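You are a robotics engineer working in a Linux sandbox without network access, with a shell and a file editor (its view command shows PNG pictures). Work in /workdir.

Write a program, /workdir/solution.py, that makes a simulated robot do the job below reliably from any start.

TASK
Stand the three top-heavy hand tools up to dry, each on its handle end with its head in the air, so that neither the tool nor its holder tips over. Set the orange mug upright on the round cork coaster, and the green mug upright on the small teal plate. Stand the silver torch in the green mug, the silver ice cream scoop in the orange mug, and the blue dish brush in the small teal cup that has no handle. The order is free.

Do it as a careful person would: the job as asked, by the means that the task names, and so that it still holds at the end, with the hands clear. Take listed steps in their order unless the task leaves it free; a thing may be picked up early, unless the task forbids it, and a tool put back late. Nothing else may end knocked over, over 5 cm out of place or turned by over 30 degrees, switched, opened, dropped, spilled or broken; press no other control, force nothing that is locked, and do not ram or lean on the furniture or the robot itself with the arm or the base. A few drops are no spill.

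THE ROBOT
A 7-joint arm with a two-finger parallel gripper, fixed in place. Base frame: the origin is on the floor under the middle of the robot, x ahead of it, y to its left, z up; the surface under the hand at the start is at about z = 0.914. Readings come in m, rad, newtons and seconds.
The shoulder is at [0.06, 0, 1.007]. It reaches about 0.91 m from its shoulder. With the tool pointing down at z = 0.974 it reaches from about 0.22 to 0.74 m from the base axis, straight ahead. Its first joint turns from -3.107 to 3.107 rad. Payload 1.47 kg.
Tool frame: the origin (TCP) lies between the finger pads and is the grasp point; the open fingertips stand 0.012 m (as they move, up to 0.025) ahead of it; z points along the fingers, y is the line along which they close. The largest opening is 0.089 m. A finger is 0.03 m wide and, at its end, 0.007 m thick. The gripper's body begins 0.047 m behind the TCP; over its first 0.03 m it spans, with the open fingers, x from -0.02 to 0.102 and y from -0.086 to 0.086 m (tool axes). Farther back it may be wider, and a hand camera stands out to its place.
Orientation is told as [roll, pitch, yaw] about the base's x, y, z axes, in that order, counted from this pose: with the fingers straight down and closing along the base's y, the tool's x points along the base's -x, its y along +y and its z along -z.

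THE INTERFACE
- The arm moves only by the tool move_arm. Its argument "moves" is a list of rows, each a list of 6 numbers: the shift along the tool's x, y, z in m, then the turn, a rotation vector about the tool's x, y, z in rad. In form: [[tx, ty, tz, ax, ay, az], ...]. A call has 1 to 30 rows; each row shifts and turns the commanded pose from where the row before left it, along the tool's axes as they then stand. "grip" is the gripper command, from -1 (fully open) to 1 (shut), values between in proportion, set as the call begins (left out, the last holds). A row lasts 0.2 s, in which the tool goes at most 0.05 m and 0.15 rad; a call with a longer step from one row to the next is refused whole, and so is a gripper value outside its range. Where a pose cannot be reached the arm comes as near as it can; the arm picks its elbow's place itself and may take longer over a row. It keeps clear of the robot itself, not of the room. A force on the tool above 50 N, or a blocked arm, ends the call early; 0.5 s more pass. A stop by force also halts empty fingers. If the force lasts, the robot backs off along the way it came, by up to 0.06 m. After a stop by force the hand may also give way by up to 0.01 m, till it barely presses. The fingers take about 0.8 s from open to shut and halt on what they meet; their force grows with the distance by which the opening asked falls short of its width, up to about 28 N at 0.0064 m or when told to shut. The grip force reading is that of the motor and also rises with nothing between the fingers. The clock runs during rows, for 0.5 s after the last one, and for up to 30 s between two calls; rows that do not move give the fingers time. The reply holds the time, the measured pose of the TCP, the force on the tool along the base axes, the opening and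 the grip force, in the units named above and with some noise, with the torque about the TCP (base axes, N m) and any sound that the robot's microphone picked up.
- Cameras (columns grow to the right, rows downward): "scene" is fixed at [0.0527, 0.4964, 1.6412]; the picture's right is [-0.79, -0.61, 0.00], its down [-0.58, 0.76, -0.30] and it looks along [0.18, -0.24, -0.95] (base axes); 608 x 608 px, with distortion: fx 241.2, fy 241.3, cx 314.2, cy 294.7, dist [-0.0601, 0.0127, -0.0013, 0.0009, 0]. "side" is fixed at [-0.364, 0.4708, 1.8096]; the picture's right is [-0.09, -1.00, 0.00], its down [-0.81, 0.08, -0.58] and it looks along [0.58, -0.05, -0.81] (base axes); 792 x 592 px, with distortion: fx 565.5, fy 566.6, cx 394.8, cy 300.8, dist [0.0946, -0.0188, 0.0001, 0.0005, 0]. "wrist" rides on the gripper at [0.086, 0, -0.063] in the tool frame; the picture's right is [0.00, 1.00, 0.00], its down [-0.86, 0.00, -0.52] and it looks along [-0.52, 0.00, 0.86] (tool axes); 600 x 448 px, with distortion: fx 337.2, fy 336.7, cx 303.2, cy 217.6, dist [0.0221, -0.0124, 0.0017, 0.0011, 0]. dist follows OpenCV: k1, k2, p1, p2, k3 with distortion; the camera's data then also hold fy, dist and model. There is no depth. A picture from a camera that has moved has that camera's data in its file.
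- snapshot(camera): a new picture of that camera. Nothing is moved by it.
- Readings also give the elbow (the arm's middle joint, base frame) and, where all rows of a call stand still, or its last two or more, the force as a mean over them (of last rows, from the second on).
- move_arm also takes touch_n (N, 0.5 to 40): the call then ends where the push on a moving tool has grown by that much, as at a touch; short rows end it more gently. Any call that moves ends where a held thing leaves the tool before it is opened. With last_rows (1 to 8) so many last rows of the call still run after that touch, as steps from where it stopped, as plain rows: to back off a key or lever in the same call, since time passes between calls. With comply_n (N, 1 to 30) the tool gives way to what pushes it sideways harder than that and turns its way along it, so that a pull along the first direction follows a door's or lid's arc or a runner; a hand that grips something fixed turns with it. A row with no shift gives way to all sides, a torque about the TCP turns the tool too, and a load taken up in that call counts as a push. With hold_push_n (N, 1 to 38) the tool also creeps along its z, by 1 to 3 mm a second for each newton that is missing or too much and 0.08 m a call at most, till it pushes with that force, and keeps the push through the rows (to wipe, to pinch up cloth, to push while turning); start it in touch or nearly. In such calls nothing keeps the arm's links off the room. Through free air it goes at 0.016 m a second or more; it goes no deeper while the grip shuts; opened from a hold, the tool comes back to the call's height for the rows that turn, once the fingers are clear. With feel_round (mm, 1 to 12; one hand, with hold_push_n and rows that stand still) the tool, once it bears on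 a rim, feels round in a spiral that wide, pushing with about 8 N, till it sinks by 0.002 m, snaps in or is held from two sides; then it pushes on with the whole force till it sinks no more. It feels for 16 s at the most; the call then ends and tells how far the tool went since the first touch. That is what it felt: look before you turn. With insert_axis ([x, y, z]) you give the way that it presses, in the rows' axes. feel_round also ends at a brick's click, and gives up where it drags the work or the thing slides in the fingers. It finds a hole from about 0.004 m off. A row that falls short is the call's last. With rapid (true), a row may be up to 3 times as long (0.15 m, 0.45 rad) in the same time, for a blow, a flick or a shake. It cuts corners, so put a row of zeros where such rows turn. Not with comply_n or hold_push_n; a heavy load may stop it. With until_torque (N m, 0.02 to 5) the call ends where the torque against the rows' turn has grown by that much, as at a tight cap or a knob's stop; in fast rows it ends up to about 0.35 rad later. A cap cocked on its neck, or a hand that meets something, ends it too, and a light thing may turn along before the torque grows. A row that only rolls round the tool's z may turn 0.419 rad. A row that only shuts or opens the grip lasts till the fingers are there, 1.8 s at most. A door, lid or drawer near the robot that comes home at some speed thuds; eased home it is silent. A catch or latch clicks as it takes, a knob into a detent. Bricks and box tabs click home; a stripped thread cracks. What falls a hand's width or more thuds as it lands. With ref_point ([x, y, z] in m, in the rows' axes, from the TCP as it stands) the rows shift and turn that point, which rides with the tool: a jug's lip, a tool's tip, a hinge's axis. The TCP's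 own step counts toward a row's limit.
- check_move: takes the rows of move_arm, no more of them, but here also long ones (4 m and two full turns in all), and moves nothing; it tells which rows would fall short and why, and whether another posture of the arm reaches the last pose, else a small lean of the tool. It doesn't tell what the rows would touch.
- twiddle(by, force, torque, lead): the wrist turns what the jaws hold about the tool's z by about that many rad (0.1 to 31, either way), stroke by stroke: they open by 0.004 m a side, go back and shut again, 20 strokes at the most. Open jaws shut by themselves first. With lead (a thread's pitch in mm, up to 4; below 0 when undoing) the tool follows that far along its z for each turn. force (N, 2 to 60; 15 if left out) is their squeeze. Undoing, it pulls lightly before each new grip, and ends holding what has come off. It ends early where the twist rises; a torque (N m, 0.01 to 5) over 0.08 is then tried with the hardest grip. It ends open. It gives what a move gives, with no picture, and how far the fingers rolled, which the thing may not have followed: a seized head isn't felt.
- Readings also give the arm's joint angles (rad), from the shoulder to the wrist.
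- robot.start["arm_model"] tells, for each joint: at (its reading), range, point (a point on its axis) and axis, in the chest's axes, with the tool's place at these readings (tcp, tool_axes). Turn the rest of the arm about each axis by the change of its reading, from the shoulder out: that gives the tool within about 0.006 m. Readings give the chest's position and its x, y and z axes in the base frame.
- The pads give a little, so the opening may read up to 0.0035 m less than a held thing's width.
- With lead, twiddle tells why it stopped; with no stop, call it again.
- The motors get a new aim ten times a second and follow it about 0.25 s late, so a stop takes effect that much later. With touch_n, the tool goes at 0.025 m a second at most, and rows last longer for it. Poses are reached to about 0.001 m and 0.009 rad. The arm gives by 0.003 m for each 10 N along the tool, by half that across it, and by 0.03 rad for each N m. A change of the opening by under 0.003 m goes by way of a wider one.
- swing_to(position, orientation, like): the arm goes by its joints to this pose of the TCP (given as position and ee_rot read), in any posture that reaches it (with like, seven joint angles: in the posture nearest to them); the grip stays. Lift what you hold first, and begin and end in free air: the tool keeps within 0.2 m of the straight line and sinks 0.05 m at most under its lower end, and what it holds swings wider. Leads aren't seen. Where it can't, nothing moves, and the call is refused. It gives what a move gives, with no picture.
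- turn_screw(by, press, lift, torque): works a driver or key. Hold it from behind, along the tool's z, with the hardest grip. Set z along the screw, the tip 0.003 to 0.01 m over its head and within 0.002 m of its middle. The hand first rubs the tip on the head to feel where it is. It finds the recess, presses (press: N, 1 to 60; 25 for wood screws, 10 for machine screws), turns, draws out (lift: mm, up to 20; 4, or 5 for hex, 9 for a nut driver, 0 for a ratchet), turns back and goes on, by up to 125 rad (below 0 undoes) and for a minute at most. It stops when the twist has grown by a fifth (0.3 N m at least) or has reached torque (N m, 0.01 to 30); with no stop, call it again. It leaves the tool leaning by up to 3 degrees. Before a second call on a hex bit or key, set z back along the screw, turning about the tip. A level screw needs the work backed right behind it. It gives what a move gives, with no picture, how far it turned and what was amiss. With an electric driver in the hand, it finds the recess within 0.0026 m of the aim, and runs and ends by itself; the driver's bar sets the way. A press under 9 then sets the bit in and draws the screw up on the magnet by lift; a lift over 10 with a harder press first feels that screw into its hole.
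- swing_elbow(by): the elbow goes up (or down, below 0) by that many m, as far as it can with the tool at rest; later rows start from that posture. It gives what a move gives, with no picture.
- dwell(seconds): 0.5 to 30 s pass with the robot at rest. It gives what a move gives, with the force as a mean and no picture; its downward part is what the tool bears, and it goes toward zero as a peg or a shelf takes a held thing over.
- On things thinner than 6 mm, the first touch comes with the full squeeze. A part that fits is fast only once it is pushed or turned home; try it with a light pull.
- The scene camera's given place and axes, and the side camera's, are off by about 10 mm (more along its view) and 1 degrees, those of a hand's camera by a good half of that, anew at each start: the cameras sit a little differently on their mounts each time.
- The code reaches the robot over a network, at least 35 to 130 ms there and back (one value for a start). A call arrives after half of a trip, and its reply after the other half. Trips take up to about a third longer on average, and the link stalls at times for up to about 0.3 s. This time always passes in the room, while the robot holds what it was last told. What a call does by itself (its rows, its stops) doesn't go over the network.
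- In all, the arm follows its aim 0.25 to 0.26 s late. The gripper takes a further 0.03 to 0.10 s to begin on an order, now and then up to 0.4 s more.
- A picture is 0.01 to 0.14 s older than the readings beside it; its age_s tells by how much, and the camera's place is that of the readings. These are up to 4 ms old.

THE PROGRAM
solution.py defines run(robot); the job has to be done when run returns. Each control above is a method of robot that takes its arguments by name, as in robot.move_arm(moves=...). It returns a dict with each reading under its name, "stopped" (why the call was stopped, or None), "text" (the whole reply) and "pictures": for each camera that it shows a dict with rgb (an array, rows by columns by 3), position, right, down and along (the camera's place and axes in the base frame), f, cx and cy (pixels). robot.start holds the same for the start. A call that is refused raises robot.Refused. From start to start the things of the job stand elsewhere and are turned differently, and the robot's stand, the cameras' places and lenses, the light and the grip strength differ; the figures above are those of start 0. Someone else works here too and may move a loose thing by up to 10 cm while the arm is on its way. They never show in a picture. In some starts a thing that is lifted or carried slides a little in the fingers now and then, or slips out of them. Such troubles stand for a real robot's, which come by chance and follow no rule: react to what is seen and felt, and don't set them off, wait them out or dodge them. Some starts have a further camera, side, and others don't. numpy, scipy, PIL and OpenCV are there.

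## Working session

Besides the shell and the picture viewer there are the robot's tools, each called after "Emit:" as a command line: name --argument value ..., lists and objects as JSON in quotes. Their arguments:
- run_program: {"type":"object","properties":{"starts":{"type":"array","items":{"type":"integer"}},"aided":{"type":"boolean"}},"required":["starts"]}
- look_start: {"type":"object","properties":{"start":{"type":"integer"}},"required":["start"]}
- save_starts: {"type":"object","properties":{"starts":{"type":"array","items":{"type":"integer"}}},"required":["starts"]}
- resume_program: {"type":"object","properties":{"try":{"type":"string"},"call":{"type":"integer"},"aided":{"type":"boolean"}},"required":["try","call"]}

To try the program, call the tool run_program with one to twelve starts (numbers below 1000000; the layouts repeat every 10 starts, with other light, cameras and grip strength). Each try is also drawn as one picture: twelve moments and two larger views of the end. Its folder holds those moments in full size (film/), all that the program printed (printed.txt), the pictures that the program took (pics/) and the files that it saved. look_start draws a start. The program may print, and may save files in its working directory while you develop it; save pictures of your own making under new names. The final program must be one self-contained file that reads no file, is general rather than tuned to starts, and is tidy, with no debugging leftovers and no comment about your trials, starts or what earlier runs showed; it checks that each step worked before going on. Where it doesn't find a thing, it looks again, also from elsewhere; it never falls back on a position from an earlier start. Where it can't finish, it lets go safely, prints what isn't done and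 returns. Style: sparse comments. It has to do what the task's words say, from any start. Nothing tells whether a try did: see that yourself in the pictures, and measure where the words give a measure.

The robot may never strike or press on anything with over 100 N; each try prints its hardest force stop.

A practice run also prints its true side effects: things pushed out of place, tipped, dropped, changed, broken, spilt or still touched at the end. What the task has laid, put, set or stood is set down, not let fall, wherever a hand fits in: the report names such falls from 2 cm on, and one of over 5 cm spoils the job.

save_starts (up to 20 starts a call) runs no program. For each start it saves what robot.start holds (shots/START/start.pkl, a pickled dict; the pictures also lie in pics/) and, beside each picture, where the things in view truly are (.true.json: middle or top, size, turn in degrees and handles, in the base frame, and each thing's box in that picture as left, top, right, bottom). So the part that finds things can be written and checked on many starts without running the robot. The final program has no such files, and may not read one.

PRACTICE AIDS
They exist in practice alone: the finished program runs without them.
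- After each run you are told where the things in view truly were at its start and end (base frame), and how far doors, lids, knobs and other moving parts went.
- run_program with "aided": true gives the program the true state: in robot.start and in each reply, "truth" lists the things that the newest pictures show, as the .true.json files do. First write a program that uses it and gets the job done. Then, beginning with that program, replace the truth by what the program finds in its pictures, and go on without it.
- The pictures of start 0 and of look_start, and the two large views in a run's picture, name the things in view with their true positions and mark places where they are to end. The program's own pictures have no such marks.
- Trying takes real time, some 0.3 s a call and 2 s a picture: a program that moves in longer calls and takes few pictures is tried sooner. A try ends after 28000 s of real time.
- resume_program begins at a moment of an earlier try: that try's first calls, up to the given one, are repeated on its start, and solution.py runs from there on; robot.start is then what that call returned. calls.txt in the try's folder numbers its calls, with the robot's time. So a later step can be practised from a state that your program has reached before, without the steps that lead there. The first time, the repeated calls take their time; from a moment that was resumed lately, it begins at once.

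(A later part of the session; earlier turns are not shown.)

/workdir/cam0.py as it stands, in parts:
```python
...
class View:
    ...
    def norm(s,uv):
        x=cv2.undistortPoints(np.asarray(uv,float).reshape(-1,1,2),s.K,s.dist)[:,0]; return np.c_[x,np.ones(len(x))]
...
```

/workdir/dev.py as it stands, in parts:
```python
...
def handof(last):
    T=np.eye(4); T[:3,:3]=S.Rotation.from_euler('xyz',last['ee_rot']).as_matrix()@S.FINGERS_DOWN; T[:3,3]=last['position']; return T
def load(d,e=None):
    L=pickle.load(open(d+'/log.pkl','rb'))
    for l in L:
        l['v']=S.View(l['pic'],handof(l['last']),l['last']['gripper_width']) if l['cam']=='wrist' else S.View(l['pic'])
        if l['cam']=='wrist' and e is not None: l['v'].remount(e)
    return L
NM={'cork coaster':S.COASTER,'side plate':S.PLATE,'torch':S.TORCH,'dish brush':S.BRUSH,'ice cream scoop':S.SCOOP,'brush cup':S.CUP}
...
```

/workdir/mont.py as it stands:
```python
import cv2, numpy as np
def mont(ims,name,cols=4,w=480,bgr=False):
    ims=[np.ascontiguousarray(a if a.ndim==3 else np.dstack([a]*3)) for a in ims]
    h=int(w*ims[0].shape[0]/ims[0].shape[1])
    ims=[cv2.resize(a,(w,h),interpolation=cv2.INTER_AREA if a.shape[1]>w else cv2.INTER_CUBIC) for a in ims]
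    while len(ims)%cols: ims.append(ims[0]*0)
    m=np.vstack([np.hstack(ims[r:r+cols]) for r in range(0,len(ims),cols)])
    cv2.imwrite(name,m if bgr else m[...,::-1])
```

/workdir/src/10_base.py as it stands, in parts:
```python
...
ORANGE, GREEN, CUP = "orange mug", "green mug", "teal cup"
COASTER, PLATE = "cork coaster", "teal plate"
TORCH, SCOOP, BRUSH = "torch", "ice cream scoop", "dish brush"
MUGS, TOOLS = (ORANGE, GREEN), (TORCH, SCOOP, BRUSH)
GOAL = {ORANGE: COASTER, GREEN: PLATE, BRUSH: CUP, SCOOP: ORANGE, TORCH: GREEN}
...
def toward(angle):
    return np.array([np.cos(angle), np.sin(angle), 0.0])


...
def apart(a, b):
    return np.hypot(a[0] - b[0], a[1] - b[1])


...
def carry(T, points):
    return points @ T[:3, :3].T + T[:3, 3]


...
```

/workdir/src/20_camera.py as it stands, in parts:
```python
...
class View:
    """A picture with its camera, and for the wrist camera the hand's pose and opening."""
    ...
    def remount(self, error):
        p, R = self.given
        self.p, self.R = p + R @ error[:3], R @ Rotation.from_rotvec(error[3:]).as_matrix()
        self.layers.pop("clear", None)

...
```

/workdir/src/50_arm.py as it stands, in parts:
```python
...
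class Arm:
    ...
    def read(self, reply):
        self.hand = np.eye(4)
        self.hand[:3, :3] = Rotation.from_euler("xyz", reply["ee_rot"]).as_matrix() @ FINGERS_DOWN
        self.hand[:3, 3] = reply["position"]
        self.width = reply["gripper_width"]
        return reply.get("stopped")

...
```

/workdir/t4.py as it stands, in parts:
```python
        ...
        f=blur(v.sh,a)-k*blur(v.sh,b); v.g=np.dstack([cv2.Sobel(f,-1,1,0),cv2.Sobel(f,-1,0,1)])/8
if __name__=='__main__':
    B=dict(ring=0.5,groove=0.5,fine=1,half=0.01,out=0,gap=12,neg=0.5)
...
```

View /workdir/runs/005_start1/film.png

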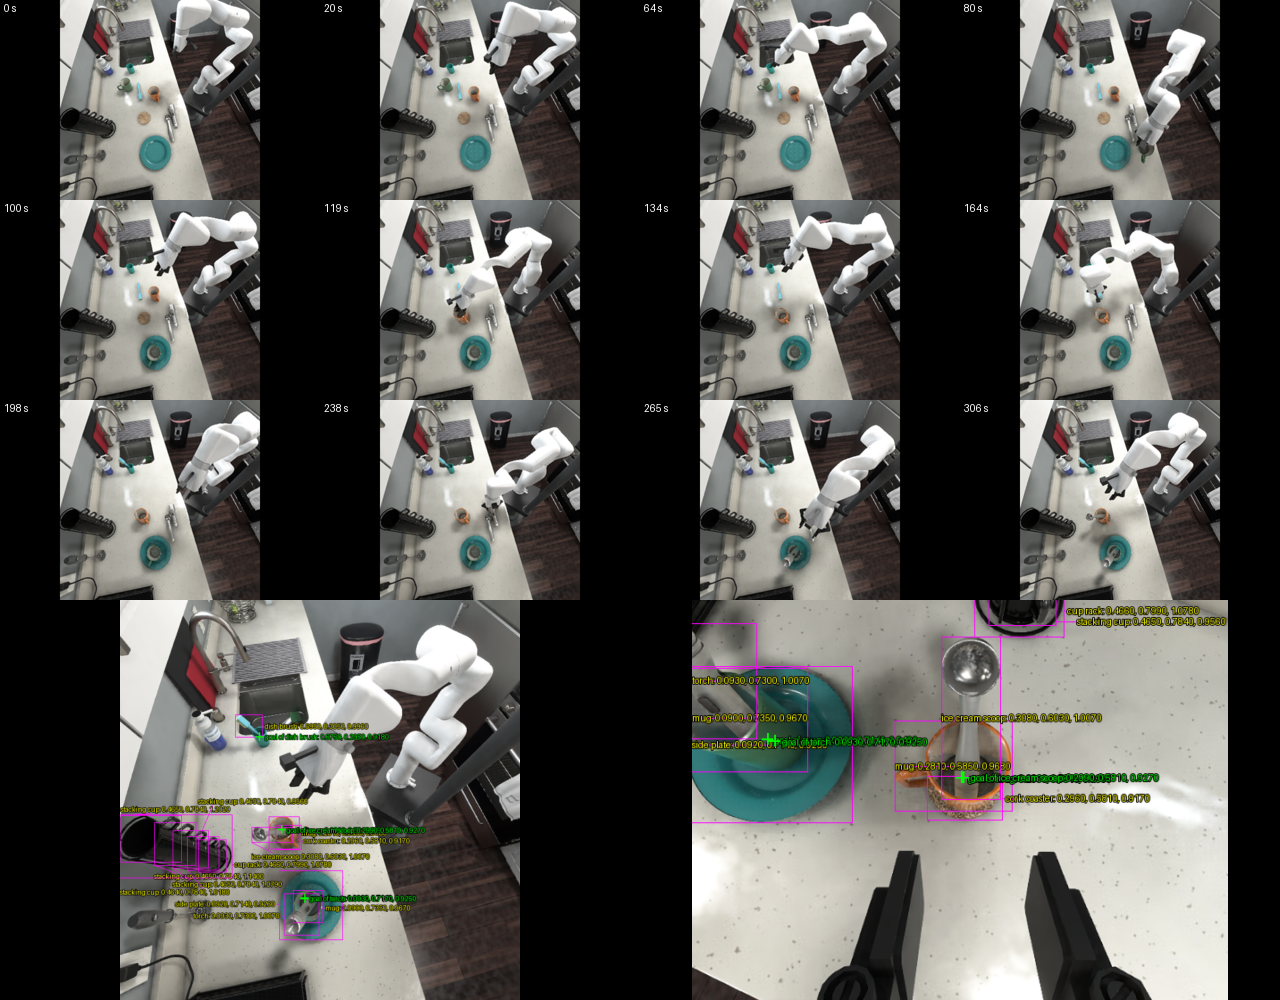

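Emit:
run_program --starts '[2,3,4,5]' --aided true

```text
start 2: the program ran to its end; ended at 271 s after 146 calls; force stops 0; side effects: none; picture: runs/006_start2/film.png
truly, at the start (base frame, m): mug middle [0.545, 0.073, 0.962], turned -52.0 degrees; cork coaster middle [0.525, 0.224, 0.917], turned -94.0 degrees; mug middle [0.716, 0.093, 0.962], turned 0.0 degrees; side plate middle [0.458, 0.566, 0.926], turned 149.0 degrees; torch middle [0.363, 0.2, 0.936], turned -90.0 degrees; mug top [0.697, 0.093, 0.92], turned 0.0 degrees; dish brush middle [0.387, -0.132, 0.928], turned 77.0 degrees; brush cup top [0.658, -0.264, 0.918], turned 63.0 degrees; ice cream scoop middle [0.451, 0.331, 0.927], turned -175.0 degrees; mug top [0.533, 0.088, 0.92], turned -52.0 degrees
truly, at the end (base frame, m): mug middle [0.536, 0.216, 0.968], turned -38.0 degrees; cork coaster middle [0.525, 0.224, 0.917], turned -95.0 degrees; mug middle [0.47, 0.58, 0.967], turned 47.0 degrees; side plate middle [0.458, 0.566, 0.926], turned 149.0 degrees; torch middle [0.465, 0.576, 1.007], turned 57.0 degrees; mug top [0.457, 0.566, 0.925], turned 47.0 degrees; dish brush middle [0.674, -0.28, 0.996], turned -45.0 degrees; brush cup top [0.658, -0.264, 0.918], turned 64.0 degrees; ice cream scoop middle [0.545, 0.231, 1.007], turned 10.0 degrees; mug top [0.521, 0.227, 0.927], turned -38.0 degrees; coffee pod middle [0.656, 0.655, 0.956], turned -102.0 degrees; coffee pod middle [0.656, 0.711, 0.956], turned -95.0 degrees; coffee pod middle [0.714, 0.655, 0.956], turned -94.0 degrees
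truly, parts that move: hand soap pump slides from 0 (shut) to 13 (open) mm: -0 at the start, -0 to -0 on the way, -0 at the end; clean or dirty sign turns from 0 (shut) to 180 (open) degrees: 0 at the start, 0 to 0 on the way, 0 at the end; faucet spout turns from -35 (shut) to 75 (open) degrees: 0 at the start, 0 to 0 on the way, 0 at the end; cup size dial turns from 0 (shut) to 120 (open) degrees: 0 at the start, 0 to 0 on the way, 0 at the end
Trying again: the fingers missed the torch

start 3: the program ran to its end; ended at 258 s after 139 calls; force stops 0; side effects: none; picture: runs/006_start3/film.png
truly, at the start (base frame, m): mug middle [0.338, 0.383, 0.962], turned -134.0 degrees; cork coaster middle [0.305, 0.533, 0.917], turned -39.0 degrees; mug middle [0.587, 0.587, 0.962], turned -171.0 degrees; side plate middle [0.148, 0.658, 0.926], turned -45.0 degrees; torch middle [0.235, 0.252, 0.936], turned -41.0 degrees; dish brush middle [0.515, 0.1, 0.928], turned 159.0 degrees; brush cup top [0.61, 0.216, 0.918], turned -24.0 degrees; ice cream scoop middle [0.154, 0.475, 0.927], turned -45.0 degrees; mug top [0.351, 0.397, 0.92], turned -134.0 degrees; brush cup middle [0.61, 0.216, 0.952], turned -24.0 degrees
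truly, at the end (base frame, m): mug middle [0.29, 0.525, 0.968], turned -169.0 degrees; cork coaster middle [0.305, 0.533, 0.917], turned -39.0 degrees; mug middle [0.143, 0.638, 0.967], turned -118.0 degrees; side plate middle [0.148, 0.658, 0.926], turned -45.0 degrees; torch middle [0.153, 0.668, 1.007], turned 81.0 degrees; mug top [0.152, 0.655, 0.925], turned -118.0 degrees; dish brush middle [0.633, 0.22, 0.996], turned 12.0 degrees; brush cup top [0.61, 0.216, 0.918], turned -24.0 degrees; ice cream scoop middle [0.32, 0.55, 1.007], turned 65.0 degrees; mug top [0.308, 0.528, 0.927], turned -169.0 degrees; stacking cup middle [0.465, 0.784, 1.202], turned -97.0 degrees; stacking cup middle [0.465, 0.784, 1.14], turned -94.0 degrees; stacking cup middle [0.465, 0.784, 1.079], turned -97.0 degrees
truly, parts that move: hand soap pump slides from 0 (shut) to 13 (open) mm: -0 at the start, -0 to -0 on the way, -0 at the end; faucet spout turns from -35 (shut) to 75 (open) degrees: 0 at the start, 0 to 0 on the way, 0 at the end; milk frother on button slides from 0 (shut) to 2 (open) mm: -0 at the start, -0 to -0 on the way, -0 at the end

start 4: the program ran to its end; ended at 261 s after 145 calls; force stops 0; side effects: none; picture: runs/006_start4/film.png
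truly, at the start (base frame, m): mug middle [0.395, 0.41, 0.962], turned 179.0 degrees; cork coaster middle [0.316, 0.551, 0.917], turned 112.0 degrees; mug middle [0.493, 0.586, 0.962], turned -178.0 degrees; side plate middle [0.061, 0.737, 0.926], turned -32.0 degrees; torch middle [0.086, 0.397, 0.936], turned 163.0 degrees; mug top [0.512, 0.587, 0.92], turned -178.0 degrees; dish brush middle [0.223, 0.242, 0.928], turned 120.0 degrees; brush cup top [0.564, 0.392, 0.918], turned -48.0 degrees; ice cream scoop middle [0.139, 0.49, 0.927], turned -45.0 degrees; brush cup middle [0.564, 0.392, 0.952], turned -48.0 degrees
truly, at the end (base frame, m): mug middle [0.304, 0.554, 0.968], turned 179.0 degrees; cork coaster middle [0.316, 0.551, 0.917], turned 111.0 degrees; mug middle [0.047, 0.725, 0.967], turned -141.0 degrees; side plate middle [0.061, 0.737, 0.926], turned -32.0 degrees; torch middle [0.061, 0.75, 1.007], turned 90.0 degrees; mug top [0.062, 0.737, 0.925], turned -141.0 degrees; dish brush middle [0.584, 0.403, 0.997], turned 31.0 degrees; brush cup top [0.564, 0.393, 0.918], turned -48.0 degrees; ice cream scoop middle [0.335, 0.574, 1.008], turned 65.0 degrees; mug top [0.323, 0.553, 0.927], turned 179.0 degrees; brush cup middle [0.564, 0.393, 0.952], turned -48.0 degrees; hand soap pump middle [0.894, 0.377, 1.092], slid to -0.0 (shut 0.0, open 0.013)
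truly, parts that move: hand soap pump slides from 0 (shut) to 13 (open) mm: -0 at the start, -0 to -0 on the way, -0 at the end; milk frother on button slides from 0 (shut) to 2 (open) mm: -0 at the start, -0 to -0 on the way, -0 at the end; frother whisk turns from 0 (shut) to 360 (open) degrees: -0 at the start, -0 to -0 on the way, -0 at the end; pod drawer slides from 0 (shut) to 220 (open) mm: 0 at the start, 0 to 0 on the way, 0 at the end; clean or dirty sign turns from 0 (shut) to 180 (open) degrees: 0 at the start, 0 to 0 on the way, 0 at the end; cup size dial turns from 0 (shut) to 120 (open) degrees: 0 at the start, 0 to 0 on the way, 0 at the end
Trying again: the fingers missed the orange mug

start 5: the program ran to its end; ended at 246 s after 135 calls; force stops 0; side effects: none; picture: runs/006_start5/film.png
truly, at the start (base frame, m): mug middle [0.356, 0.446, 0.962], turned 112.0 degrees; cork coaster middle [0.399, 0.668, 0.917], turned -39.0 degrees; mug middle [0.52, 0.39, 0.962], turned -46.0 degrees; side plate middle [0.126, 0.706, 0.926], turned -45.0 degrees; torch middle [0.155, 0.438, 0.936], turned -45.0 degrees; dish brush middle [0.439, 0.235, 0.928], turned 44.0 degrees; brush cup top [0.577, 0.229, 0.918], turned -26.0 degrees; ice cream scoop middle [0.132, 0.524, 0.927], turned -45.0 degrees; brush cup middle [0.577, 0.229, 0.952], turned -26.0 degrees; left tip-out tray middle [0.555, -0.02, 0.772], turned to -0.0 degrees (shut 0.0, open 40.0)
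truly, at the end (base frame, m): mug middle [0.394, 0.681, 0.968], turned 118.0 degrees; cork coaster middle [0.398, 0.668, 0.917], turned -39.0 degrees; mug middle [0.145, 0.71, 0.967], turned 2.0 degrees; side plate middle [0.126, 0.706, 0.926], turned -45.0 degrees; torch middle [0.128, 0.722, 1.007], turned 85.0 degrees; mug top [0.126, 0.709, 0.925], turned 2.0 degrees; dish brush middle [0.598, 0.236, 0.997], turned 22.0 degrees; ice cream scoop middle [0.415, 0.686, 1.007], turned 63.0 degrees; mug top [0.403, 0.665, 0.927], turned 118.0 degrees; stacking cup middle [0.5, 0.819, 1.202], turned -97.0 degrees; stacking cup middle [0.501, 0.819, 1.14], turned -94.0 degrees; stacking cup middle [0.5, 0.819, 1.079], turned -97.0 degrees; stacking cup middle [0.499, 0.819, 1.018], turned -101.0 degrees; cup rack middle [0.502, 0.835, 1.078], turned -95.0 degrees; stacking cup middle [0.5, 0.819, 0.956], turned -95.0 degrees; milk frother on button middle [0.402, 0.968, 1.135], slid to -0.0 (shut 0.0, open 0.002)
truly, parts that move: left tip-out tray turns from 0 (shut) to 40 (open) degrees: -0 at the start, -0 to -0 on the way, -0 at the end; hand soap pump slides from 0 (shut) to 13 (open) mm: -0 at the start, -0 to -0 on the way, -0 at the end; milk frother on button slides from 0 (shut) to 2 (open) mm: -0 at the start, -0 to -0 on the way, -0 at the end; frother whisk turns from 0 (shut) to 360 (open) degrees: -0 at the start, -0 to -0 on the way, -0 at the end; pod drawer slides from 0 (shut) to 220 (open) mm: 0 at the start, 0 to 0 on the way, 0 at the end; cup size dial turns from 0 (shut) to 120 (open) degrees: 0 at the start, 0 to 0 on the way, 0 at the end; dishwasher door turns from 0 (shut) to 88 (open) degrees: 0 at the start, 0 to 0 on the way, 0 at the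 end
```

```bash
cd /workdir; cat > ana.py <<'EOF'
from dev import *
from S import *
import re
np.set_printoptions(precision=3,suppress=True,linewidth=200)
def loadrun(d):
    L=pickle.load(open(d+'/log.pkl','rb'))
    for l in L:
        l['v']=View(l['pic'],handof(l['last']),l['last']['gripper_width']) if l['cam']=='wrist' else View(l['pic'])
        if l['cam']=='wrist': l['v'].remount(L[-1]['mount'])
    return L
def raw(l,poses):
    """truth entries by my names"""
    out={}
    for t in l['truth'] or []:
        if 'centre' not in t or 'size' not in t: continue
        if t['name']=='mug':
            c=[n for n in MUGS if n in poses]
            if not c: continue
            n=min(c,key=lambda n:apart(poses[n][:3,3],t['centre']))
        elif t['name'] in NM: n=NM[t['name']]
        else: continue
        out[n]=t
    return out
CEN={TORCH:(0.0835,0,0),SCOOP:(0.095,0,-0.003),BRUSH:(0.085,0,0.006),ORANGE:(0.0188,0,0.0475),GREEN:(0.0188,0,0.0475),CUP:(0,0,0.0375),PLATE:(0,0,0.012),COASTER:(0,0,0.0035)}
def report(d):
    L=loadrun(d); print('==',d); last={}
    for i,l in enumerate(L):
        P=dict(l['poses'])
        if l['held']: P[l['held']]=l['v'].hand@l['grip']
        R=raw(l,P)
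        for n,t in R.items():
            if n==l['held']:
                T=P[n]; H=l['v'].hand; e=H[:3,:3].T@(t['centre']-carry(T,np.array(CEN[n])))*1000
                tl=np.degrees(np.arccos(T[2,2]))
                if np.linalg.norm(e)>6 or abs(t['tilt']-tl)>4.5: print(f'  {i} {l["tag"][9:]} held {n[:6]} err(hand)',e.round(),'tilt',t['tilt'],round(tl),'w',l['v'].width)
                last.pop(n,None)
            else:
                if n in last and (np.linalg.norm(np.subtract(t['centre'],last[n]['centre']))>0.004 or abs(t['tilt']-last[n]['tilt'])>3):
                    print(f'  {i} {l["tag"]} MOVED {n[:6]}',np.subtract(t['centre'],last[n]['centre']),'yaw',t['yaw']-last[n]['yaw'],'tilt',t['tilt'],'since',last[n]['i'])
                last[n]=dict(t,i=i)
    for s in open(d+'/log.txt'):
        if s.startswith('TROUBLE') or '!!' in s or 'Traceback' in s: print('  ',s.strip()[-130:])
    print('   touch',re.findall(r'NOTE touch (.*)',open(d+'/log.txt').read()),'min elbow',min(map(float,re.findall(r' el (\S+)',open(d+'/log.txt').read()))))
    print('   end',{n[:5]:(t['tilt'] if n not in MUGS else (t['tilt'],round(apart(np.array(t['centre'])-0.0188*toward(np.radians(t['yaw'])),last[GOAL[n]]['centre'])*1000))) for n,t in last.items() if n not in (PLATE,COASTER)})
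if __name__=='__main__':
    for a in sys.argv[1:]:
        for d in sorted(glob.glob(f'runs/{a}*')): report(d)
EOF
python ana.py 005 006
```

```text
== runs/005_start1
  28 pick held dish b err(hand) [ 7. -0. 37.] tilt 0 0 w 0.0001
   TROUBLE stopped in row 1: the held thing left the tool; the commanded pose is now the measured one transfer>deliver>seek>travel
   TROUBLE stopped in row 4: the held thing left the tool; the commanded pose is now the measured one transfer>pick
   touch ['True 0.0045', 'True 0.0019', 'True -0.0031', 'True -0.0005', 'True -0.0029'] min elbow 1.2432
   end {'teal ': 0, 'green': (0, 3), 'orang': (0, 3), 'dish ': 57, 'torch': 60, 'ice c': 53}
== runs/006_start2
  43 recover MOVED torch [0.028 0.092 0.   ] yaw 3.0 tilt 0 since 42
   TROUBLE the fingers missed the torch transfer>pick
   touch ['True -0.0001', 'True -0.0002', 'True -0.004', 'True -0.003', 'True -0.0017'] min elbow 1.2406
   end {'teal ': 0, 'green': (0, 1), 'orang': (0, 5), 'dish ': 57, 'ice c': 53, 'torch': 60}
== runs/006_start3
  16 transfer>approach MOVED orange [-0.056 -0.022  0.   ] yaw -4.0 tilt 0 since 15
  17 transfer>approach MOVED orange [-0.025 -0.01   0.   ] yaw 0.0 tilt 0 since 16
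   touch ['True 0.0004', 'True 0.0001', 'True -0.0048', 'True -0.0016', 'True -0.0017'] min elbow 1.1902
   end {'teal ': 0, 'green': (0, 5), 'orang': (0, 6), 'dish ': 58, 'ice c': 54, 'torch': 61}
== runs/006_start4
  17 recover MOVED orange [-0.051 -0.002  0.   ] yaw 0.0 tilt 0 since 16
  22 deliver>seek held orange err(hand) [0. 4. 5.] tilt 6 0 w 0.0107
  23 deliver held orange err(hand) [1. 5. 4.] tilt 6 0 w 0.0107
  24 deliver>set_down held orange err(hand) [0. 4. 5.] tilt 6 0 w 0.0107
   TROUBLE the fingers missed the orange mug transfer>pick
   touch ['True -0.0001', 'True 0.005', 'True -0.0019', 'True -0.0013', 'True -0.0009'] min elbow 1.2389
   end {'teal ': 0, 'green': (0, 1), 'orang': (0, 7), 'ice c': 54, 'torch': 60, 'dish ': 58}
== runs/006_start5
  20 deliver held green  err(hand) [-1. -4.  2.] tilt 5 0 w 0.013
  21 deliver>set_down held green  err(hand) [-0. -4.  3.] tilt 5 0 w 0.013
   touch ['True 0.0015', 'True 0.0048', 'True -0.0031', 'True -0.0013', 'True -0.0024'] min elbow 1.2269
   end {'teal ': 0, 'orang': (0, 6), 'green': (0, 3), 'dish ': 58, 'torch': 60, 'ice c': 54}/workdir/ana.py:34: RuntimeWarning: invalid value encountered in arccos
  tl=np.degrees(np.arccos(T[2,2]))
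```

```bash
cd /workdir; ls; ls runs; wc -l src/*.py; cat mk.sh; cat src/10_base.py src/20_camera.py
```

```text
E.pkl
ana.py
cam0.py
col.py
dev.py
dump.py
hooks.py
mk.sh
mont.py
pics
runs
shots
shp.py
shp2.py
solution.py
src
start0
t1.py
t2.py
t3.py
t4.py
t5.py
tri.py
v
002_start0
003_start0
003_start1
003_start2
003_start3
003_start4
003_start5
003_start6
003_start7
003_start8
003_start9
004_start0
005_start1
006_start2
006_start3
006_start4
006_start5
  188 src/10_base.py
  205 src/20_camera.py
  270 src/30_finding.py
  242 src/40_plan.py
   60 src/50_arm.py
  282 src/60_job.py
 1247 total
#!/bin/bash
cd /workdir; if [ "$1" = final ]; then cat src/*.py > solution.py; else cat src/*.py hooks.py > solution.py; fi; python -c "import ast;ast.parse(open('solution.py').read())"; wc -l solution.py
"""Put two mugs on their mats and stand a torch, a scoop and a brush in their holders."""
import functools
import itertools
from dataclasses import dataclass, replace

import cv2
import numpy as np
from scipy.ndimage import gaussian_filter1d
from scipy.optimize import least_squares
from scipy.signal import correlate
from scipy.spatial import cKDTree
from scipy.spatial.transform import Rotation

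TOP = 0.914
UP = np.array([0.0, 0.0, 1.0])
SHOULDER = np.array([0.06, 0.0, 1.007])
FINGERS_DOWN = np.diag([-1.0, 1.0, -1.0])
WIDEST = 0.089

ORANGE, GREEN, CUP = "orange mug", "green mug", "teal cup"
COASTER, PLATE = "cork coaster", "teal plate"
TORCH, SCOOP, BRUSH = "torch", "ice cream scoop", "dish brush"
MUGS, TOOLS = (ORANGE, GREEN), (TORCH, SCOOP, BRUSH)
GOAL = {ORANGE: COASTER, GREEN: PLATE, BRUSH: CUP, SCOOP: ORANGE, TORCH: GREEN}


# ---------------------------------------------------------------- geometry

def wrap(angle):
    return (angle + np.pi) % (2 * np.pi) - np.pi


def toward(angle):
    return np.array([np.cos(angle), np.sin(angle), 0.0])


def azimuth(p):
    return np.arctan2(p[1] - SHOULDER[1], p[0] - SHOULDER[0])


def radius(p):
    return np.hypot(p[0] - SHOULDER[0], p[1] - SHOULDER[1])


def polar(angle, r, z):
    return np.r_[SHOULDER[:2] + r * toward(angle)[:2], z]


def apart(a, b):
    return np.hypot(a[0] - b[0], a[1] - b[1])


def frame(p, yaw=0.0, rise=0.0, roll=0.0):
    """Pose at p whose x axis points along yaw and climbs by rise."""
    T = np.eye(4)
    T[:3, :3] = Rotation.from_euler("xyz", [roll, -rise, yaw]).as_matrix()
    T[:3, 3] = p
    return T


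def hand_pose(p, heading, tilt):
    """Tool pose with the camera on the side of heading and the fingers tilted that way."""
    return frame(p, heading, tilt, np.pi)


def heading_of(T):
    return np.arctan2(T[0, 1], -T[1, 1])


def tilt_of(T):
    return np.arctan2(T[:3, 2] @ toward(heading_of(T)), -T[2, 2])


def yaw_of(T):
    return np.arctan2(T[1, 0], T[0, 0])


def shifted(T, by):
    T = T.copy()
    T[:3, 3] += by
    return T


def carry(T, points):
    return points @ T[:3, :3].T + T[:3, 3]


def carry_spheres(T, spheres):
    return np.c_[carry(T, spheres[:, :3]), spheres[:, 3]]


def unit(v):
    return v / (np.linalg.norm(v, axis=-1, keepdims=True) + 1e-9)


def ramp(x, low, high):
    return np.clip((x - low) / (high - low), 0, 1)


def disc(r, z, x=0.0):
    a = np.linspace(0, 2 * np.pi, 48, endpoint=False)
    return np.c_[x + r * np.cos(a), r * np.sin(a), np.full(48, z)]


def tube(*stations):
    """Circles round the x axis, each given as (x, radius) or (x, radius, z of its middle)."""
    return np.vstack([disc(r, x)[:, ::-1] + [0, 0, sum(z)] for x, r, *z in stations])


def box(xs, ys, zs):
    return np.array(list(itertools.product(xs, ys, zs)), float)


def beads(*stations, step=0.008):
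    """Spheres (x, y, z, radius) strung along a line through the stations."""
    rows = np.array(stations, float)
    return np.vstack([np.linspace(a, b, int(np.linalg.norm((b - a)[:3]) / step) + 2)
                      for a, b in zip(rows, rows[1:])])


def fingertip(width):
    """How far the tips stand ahead of the TCP at this opening."""
    return 0.055 * np.sqrt(1 - ((width / 2 - 0.009) / 0.055) ** 2) - 0.030


# ---------------------------------------------------------------- the things

@dataclass(frozen=True)
class Shape:
    """Tools have their origin at the handle end and x toward the head; the rest stand on theirs."""
    colour: str
    height: float          # of the outline seen from above
    parts: tuple = ()      # convex pieces
    hollows: tuple = ()    # loops with the colour outside them or, on metal, darkness inside
    grooves: tuple = ()    # dark circles round the axis
    radius: float = 0.0
    floor: float = 0.0     # height of the face that carries another thing
    spheres: np.ndarray = None
    rest: tuple = (0, 0)   # height of the handle end's middle and rise of the axis when lying


def hoops(*stations, thickness=0.008):
    """Spheres round the z axis, each hoop given as (outer radius, height)."""
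    centres = np.vstack([disc(r - thickness, z)[::1 if r > 0.045 else 3] for r, z in stations])
    return np.c_[centres, np.full(len(centres), thickness)]


def mug_shape(colour):
    wall = hoops(*[(0.04, z) for z in np.linspace(0.008, 0.087, 6)])
    return Shape(colour, 0.095, hollows=(disc(0.0365, 0.094),), radius=0.04, floor=0.006,
                 spheres=np.vstack([wall, HANDLE]))


MUG_BODY = np.vstack([disc(0.04, 0), disc(0.04, 0.095)])
HANDLE = beads((0.04, 0, 0.078, 0.006), (0.071, 0, 0.074, 0.007), (0.071, 0, 0.03, 0.007), (0.04, 0, 0.022, 0.006))
BOWL = np.vstack([disc(0.024 * np.cos(a), 0.007 - 0.024 * np.sin(a), 0.166) for a in np.linspace(0, 1.5, 8)])
SHAPES = {
    ORANGE: mug_shape("orange"),
    GREEN: mug_shape("green"),
    CUP: Shape("teal", 0.075, (np.vstack([disc(0.026, 0), disc(0.0312, 0.074)]),), radius=0.032, floor=0.004,
               spheres=hoops(*[(0.032, z) for z in np.linspace(0.008, 0.067, 5)])),
    PLATE: Shape("teal", 0.023, (disc(0.1, 0.023),), radius=0.1, floor=0.005,
                 spheres=hoops((0.1, 0.016), (0.085, 0.012))),
    COASTER: Shape("cork", 0.007, (disc(0.0475, 0.005),), radius=0.048, floor=0.007,
                   spheres=hoops((0.048, 0.003), thickness=0.004)),
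    TORCH: Shape("metal", 0.02,
                 (tube((0, 0.0135), (0.003, 0.015), (0.108, 0.015)),
                  tube((0.106, 0.015), (0.128, 0.022), (0.165, 0.022), (0.167, 0.0205))),
                 grooves=tuple(tube((x, 0.022)) for x in (0.135, 0.141, 0.147)),
                 spheres=beads((0.013, 0, 0, 0.016), (0.1, 0, 0, 0.016), (0.13, 0, 0, 0.022), (0.149, 0, 0, 0.023)),
                 rest=(0.015, 0.052)),
    SCOOP: Shape("metal", 0.017,
                 (tube((0, 0.003), (0.004, 0.009), (0.012, 0.0125), (0.05, 0.013), (0.07, 0.0122), (0.095, 0.009)),
                  tube((0.09, 0.009), (0.118, 0.008)), tube((0.114, 0.008), (0.146, 0.009)), BOWL),
                 hollows=(disc(0.0225, 0.007, 0.166),),
                 spheres=np.vstack([beads((0.012, 0, 0, 0.013), (0.065, 0, 0, 0.013), (0.1, 0, 0, 0.009),
                                          (0.14, 0, 0, 0.009)),
                                    np.c_[disc(0.012, -0.003, 0.166)[::6], np.full(8, 0.013)]]),
                 rest=(0.0125, 0.028)),
    BRUSH: Shape("blue", 0.016,
                 (tube((0, 0.007), (0.072, 0.007, 0.003)), tube((0.068, 0.007, 0.003), (0.12, 0.007, 0.012)),
                  np.vstack([box((0.116, 0.17), (-0.011, 0.011), (0.01, 0.017)),
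                             box((0.119, 0.167), (-0.014, 0.014), (0.01, 0.017)),
                             box((0.119, 0.167), (-0.011, 0.011), (0.007, 0.02))])),
                 spheres=beads((0.006, 0, 0, 0.007), (0.07, 0, 0.003, 0.007), (0.112, 0, 0.011, 0.007),
                               (0.128, 0, 0.008, 0.015), (0.158, 0, 0.008, 0.016)),
                 rest=(0.007, 0.0)),
}


# ---------------------------------------------------------------- pictures

def plane_grid(centre, half, step, z):
    ticks = np.arange(-round(half / step), round(half / step) + 1) * step
    x, y = np.meshgrid(centre[0] + ticks, centre[1] + ticks)
    return np.dstack([x, y, np.full(x.shape, z)])


def lookup(image, uv):
    uv = uv.astype(np.float32)
    return cv2.remap(image, uv[..., 0], uv[..., 1], cv2.INTER_LINEAR)


def blur(image, sigma):
    return cv2.GaussianBlur(image, (0, 0), sigma)


def square(n):
    return np.ones((n, n), np.uint8)


class View:
    """A picture with its camera, and for the wrist camera the hand's pose and opening."""

    def __init__(self, picture, hand=None, width=0.0):
        self.rgb = np.ascontiguousarray(picture["rgb"][..., :3])
        self.size = self.rgb.shape[:2]
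        self.hand, self.width = hand, width
        self.K = np.array([[picture["f"], 0, picture["cx"]],
                           [0, picture.get("fy", picture["f"]), picture["cy"]], [0, 0, 1.0]])
        self.dist = np.array(picture.get("dist", np.zeros(5)), float)
        axes = np.stack([picture["right"], picture["down"], picture["along"]], 1)
        self.given = np.array(picture["position"], float), Rotation.from_matrix(axes).as_matrix()
        self.layers = {}
        self.remount(np.zeros(6))

    def remount(self, error):
        p, R = self.given
        self.p, self.R = p + R @ error[:3], R @ Rotation.from_rotvec(error[3:]).as_matrix()
        self.layers.pop("clear", None)

    def project(self, points):
        c = (points - self.p) @ self.R
        x, y = (c[..., i] / np.maximum(c[..., 2], 1e-3) for i in (0, 1))
        k1, k2, p1, p2, k3 = self.dist
        r = np.minimum(x * x + y * y, 3.5)
        gain = 1 + r * (k1 + r * (k2 + r * k3))
        u = x * gain + 2 * p1 * x * y + p2 * (r + 2 * x * x) * (r < 3.5)
        v = y * gain + 2 * p2 * x * y + p1 * (r + 2 * y * y) * (r < 3.5)
        return np.clip(np.stack([u, v], -1) * self.K.diagonal()[:2] + self.K[:2, 2], -3000, 3000)

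    def rays(self, uv):
        xy = cv2.undistortPoints(np.array(uv, float).reshape(-1, 1, 2), self.K, self.dist)[:, 0]
        return np.c_[xy, np.ones(len(xy))]

    def hit(self, rays, z=TOP):
        d = rays @ self.R.T
        return self.p + d * ((z - self.p[2]) / np.minimum(d[:, 2], -0.05))[:, None]

    def middle(self):
        return self.hit(np.array([[0.0, 0.0, 1.0]]))[0]

    def sample(self, name, points):
        return lookup(self.layer(name), self.project(points))

    def layer(self, name):
        if name not in self.layers:
            self.layers[name] = LAYERS[name](self).astype(np.float32)
        return self.layers[name]


def balanced(view):
    """Colours divided by that of the counter."""
    pixels = view.rgb[::4, ::4].reshape(-1, 3).astype(float)
    high = pixels.max(1)
    pale = (high >= np.percentile(high, 45)) & (high < 248) & (np.ptp(pixels, axis=1) < 0.25 * high)
    return view.rgb / np.maximum(np.median(pixels[pale], 0) if pale.sum() > 200 else 180.0, 40.0)


def tone(view):
    """Hue in degrees, saturation and brightness."""
    colour = blur(view.layer("balanced"), 0.7)
    log = np.log(colour + 0.08)
    a, b = log[..., 0] - log[..., 1], log[..., 2] - log[..., 1]
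    return np.dstack([np.degrees(np.arctan2(b, a)) % 360, np.hypot(a, b), colour.mean(2)])


def tinted(hues, saturations, darkest):
    def layer(view):
        hue, saturation, value = cv2.split(view.layer("tone"))
        return (ramp(hue, hues[0] - 5, hues[0]) * ramp(hue, hues[1] + 5, hues[1])
                * ramp(saturation, *saturations) * ramp(value, 0.6 * darkest, darkest))
    return layer


def shade(view):
    return np.log(view.layer("balanced").mean(2) + 0.1)


def cork(view):
    log = np.log(blur(view.layer("balanced"), 1.3) + 0.08)
    a, b = log[..., 0] - log[..., 1], log[..., 2] - log[..., 1]
    grain = blur(np.abs(view.layer("shade") - cv2.medianBlur(view.layer("shade"), 5)), 2.5)
    return (ramp(a - b, 0.09, 0.2) * ramp(a - b, 0.6, 0.45) * ramp(a + b, -0.16, -0.08) * ramp(a + b, 0.12, 0.06)
            * ramp(log[..., 1], -1.3, -0.9) * ramp(grain, 0.006, 0.018))


def detail(view):
    """Fine changes of brightness, in which soft shadows hardly show."""
    return blur(view.layer("shade"), 0.8) - 0.9 * blur(view.layer("shade"), 2.5)


def slope(view):
    return np.dstack([cv2.Sobel(view.layer("detail"), -1, 1, 0), cv2.Sobel(view.layer("detail"), -1, 0, 1)]) / 8


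def grey(view):
    """Without colour and not amid darkness."""
    coloured = cv2.dilate(ramp(blur(view.layer("tone")[..., 1], 1), 0.15, 0.3), square(5))
    return (1 - coloured) * ramp(blur(view.layer("bare"), 10), 0.15, 0.5)


def bare(view):
    """Pale, even and without colour, like the counter."""
    _, saturation, value = (cv2.medianBlur(c, 5) for c in cv2.split(view.layer("tone")))
    return ramp(saturation, 0.16, 0.1) * ramp(value, 0.3, 0.45)


def specks(view):
    smooth = cv2.medianBlur(view.rgb, 11).astype(np.float32)
    level = smooth.mean(2)
    even = (level > 70) & (np.ptp(smooth, axis=2) < 0.25 * level)
    even &= cv2.morphologyEx(level, cv2.MORPH_GRADIENT, square(7)) < 14
    even = cv2.erode(even.astype(np.uint8), square(5), borderValue=0)
    fine = blur(view.layer("shade"), 0.7)
    return np.dstack([np.clip(blur(fine, 3) - fine, -0.15, 0.15) * even, even])


def clear(view):
    """1 where the fingers do not hide the view."""
    mask = np.ones(view.size, np.uint8)
    if view.hand is not None:
        half, tip = view.width / 2, fingertip(view.width)
        finger = (box((-0.014, 0.014), (half, half + 0.007), (tip - 0.05, tip)),
                  box((-0.016, 0.016), (half, half + 0.014), (tip - 0.05, tip - 0.018)),
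                  np.vstack([box((-0.018, 0.018), (half + 0.006, half + 0.026), (tip - 0.046,)),
                             box((-0.02, 0.02), (max(half - 0.02, 0), half + 0.042), (tip - 0.075,))]))
        for part, side in itertools.product(finger, (1, -1)):
            uv = view.project(carry(view.hand, part * [1, side, 1]))
            cv2.fillConvexPoly(mask, cv2.convexHull(uv.astype(np.int32)), 0)
    return cv2.erode(mask, square(7), borderValue=0)


LAYERS = {
    "balanced": balanced, "tone": tone, "shade": shade, "slope": slope, "specks": specks, "clear": clear,
    "bare": bare, "grey": grey, "detail": detail, "cork": cork,
    "orange": tinted((303, 340), (0.18, 0.45), 0.15),
    "green": tinted((205, 245), (0.06, 0.2), 0.1),
    "teal": tinted((171, 192), (0.08, 0.4), 0.05),
    "blue": tinted((150, 168), (0.08, 0.28), 0.3),
}


def speck_pairs(a, b, reach):
    """Rays of two views that meet the same specks of the counter."""
    step, n, r = 0.001, 24, round(reach / 0.001)
    if apart(a.middle(), b.middle()) > 0.4:
        return None
    grid = plane_grid((a.middle() + b.middle()) / 2, 0.28, step, TOP)
    A, B = a.sample("specks", grid), b.sample("specks", grid)
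    pairs = []
    for i, j in itertools.product(range(n + r, len(grid) - n - r, 40), repeat=2):
        patch = np.s_[i - n:i + n + 1, j - n:j + n + 1]
        if min(A[patch][..., 1].mean(), B[patch][..., 1].mean()) < 0.85:
            continue
        around = B[i - n - r:i + n + r + 1, j - n - r:j + n + r + 1, 0]
        match = cv2.matchTemplate(around.copy(), A[patch][..., 0].copy(), cv2.TM_CCOEFF_NORMED)
        y, x = np.unravel_index(match.argmax(), match.shape)
        if match[y, x] > 0.5 and 0 < min(x, y) and max(x, y) < 2 * r:
            fine = [0.5 * (lo - hi) / (lo - 2 * mid + hi - 1e-9)
                    for lo, mid, hi in (match[y, x - 1:x + 2], match[y - 1:y + 2, x])]
            pairs.append((grid[i, j], grid[i, j] + step * np.array([x - r + fine[0], y - r + fine[1], 0])))
    if len(pairs) < 4:
        return None
    pairs = np.array(pairs)
    return a, b, a.rays(a.project(pairs[:, 0])), b.rays(b.project(pairs[:, 1]))


def calibrate(views):
    """The wrist camera's error on its mount, from the counter seen in overlapping pictures."""
    error = np.zeros(6)

    def misfit(e):
        for view in views:
            view.remount(e)
        gaps = [(a.hit(ra) - b.hit(rb))[:, :2].ravel() / 0.0004 for a, b, ra, rb in matched]
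        return np.concatenate(gaps + [e[:3] / 0.01, e[3:] / 0.02])

    for reach, loss in ((0.03, "soft_l1"), (0.006, "cauchy")):
        matched = [m for a, b in itertools.combinations(views, 2) if (m := speck_pairs(a, b, reach))]
        error = least_squares(misfit, error, loss=loss, x_scale=0.01).x
        misfit(error)
    return error
```

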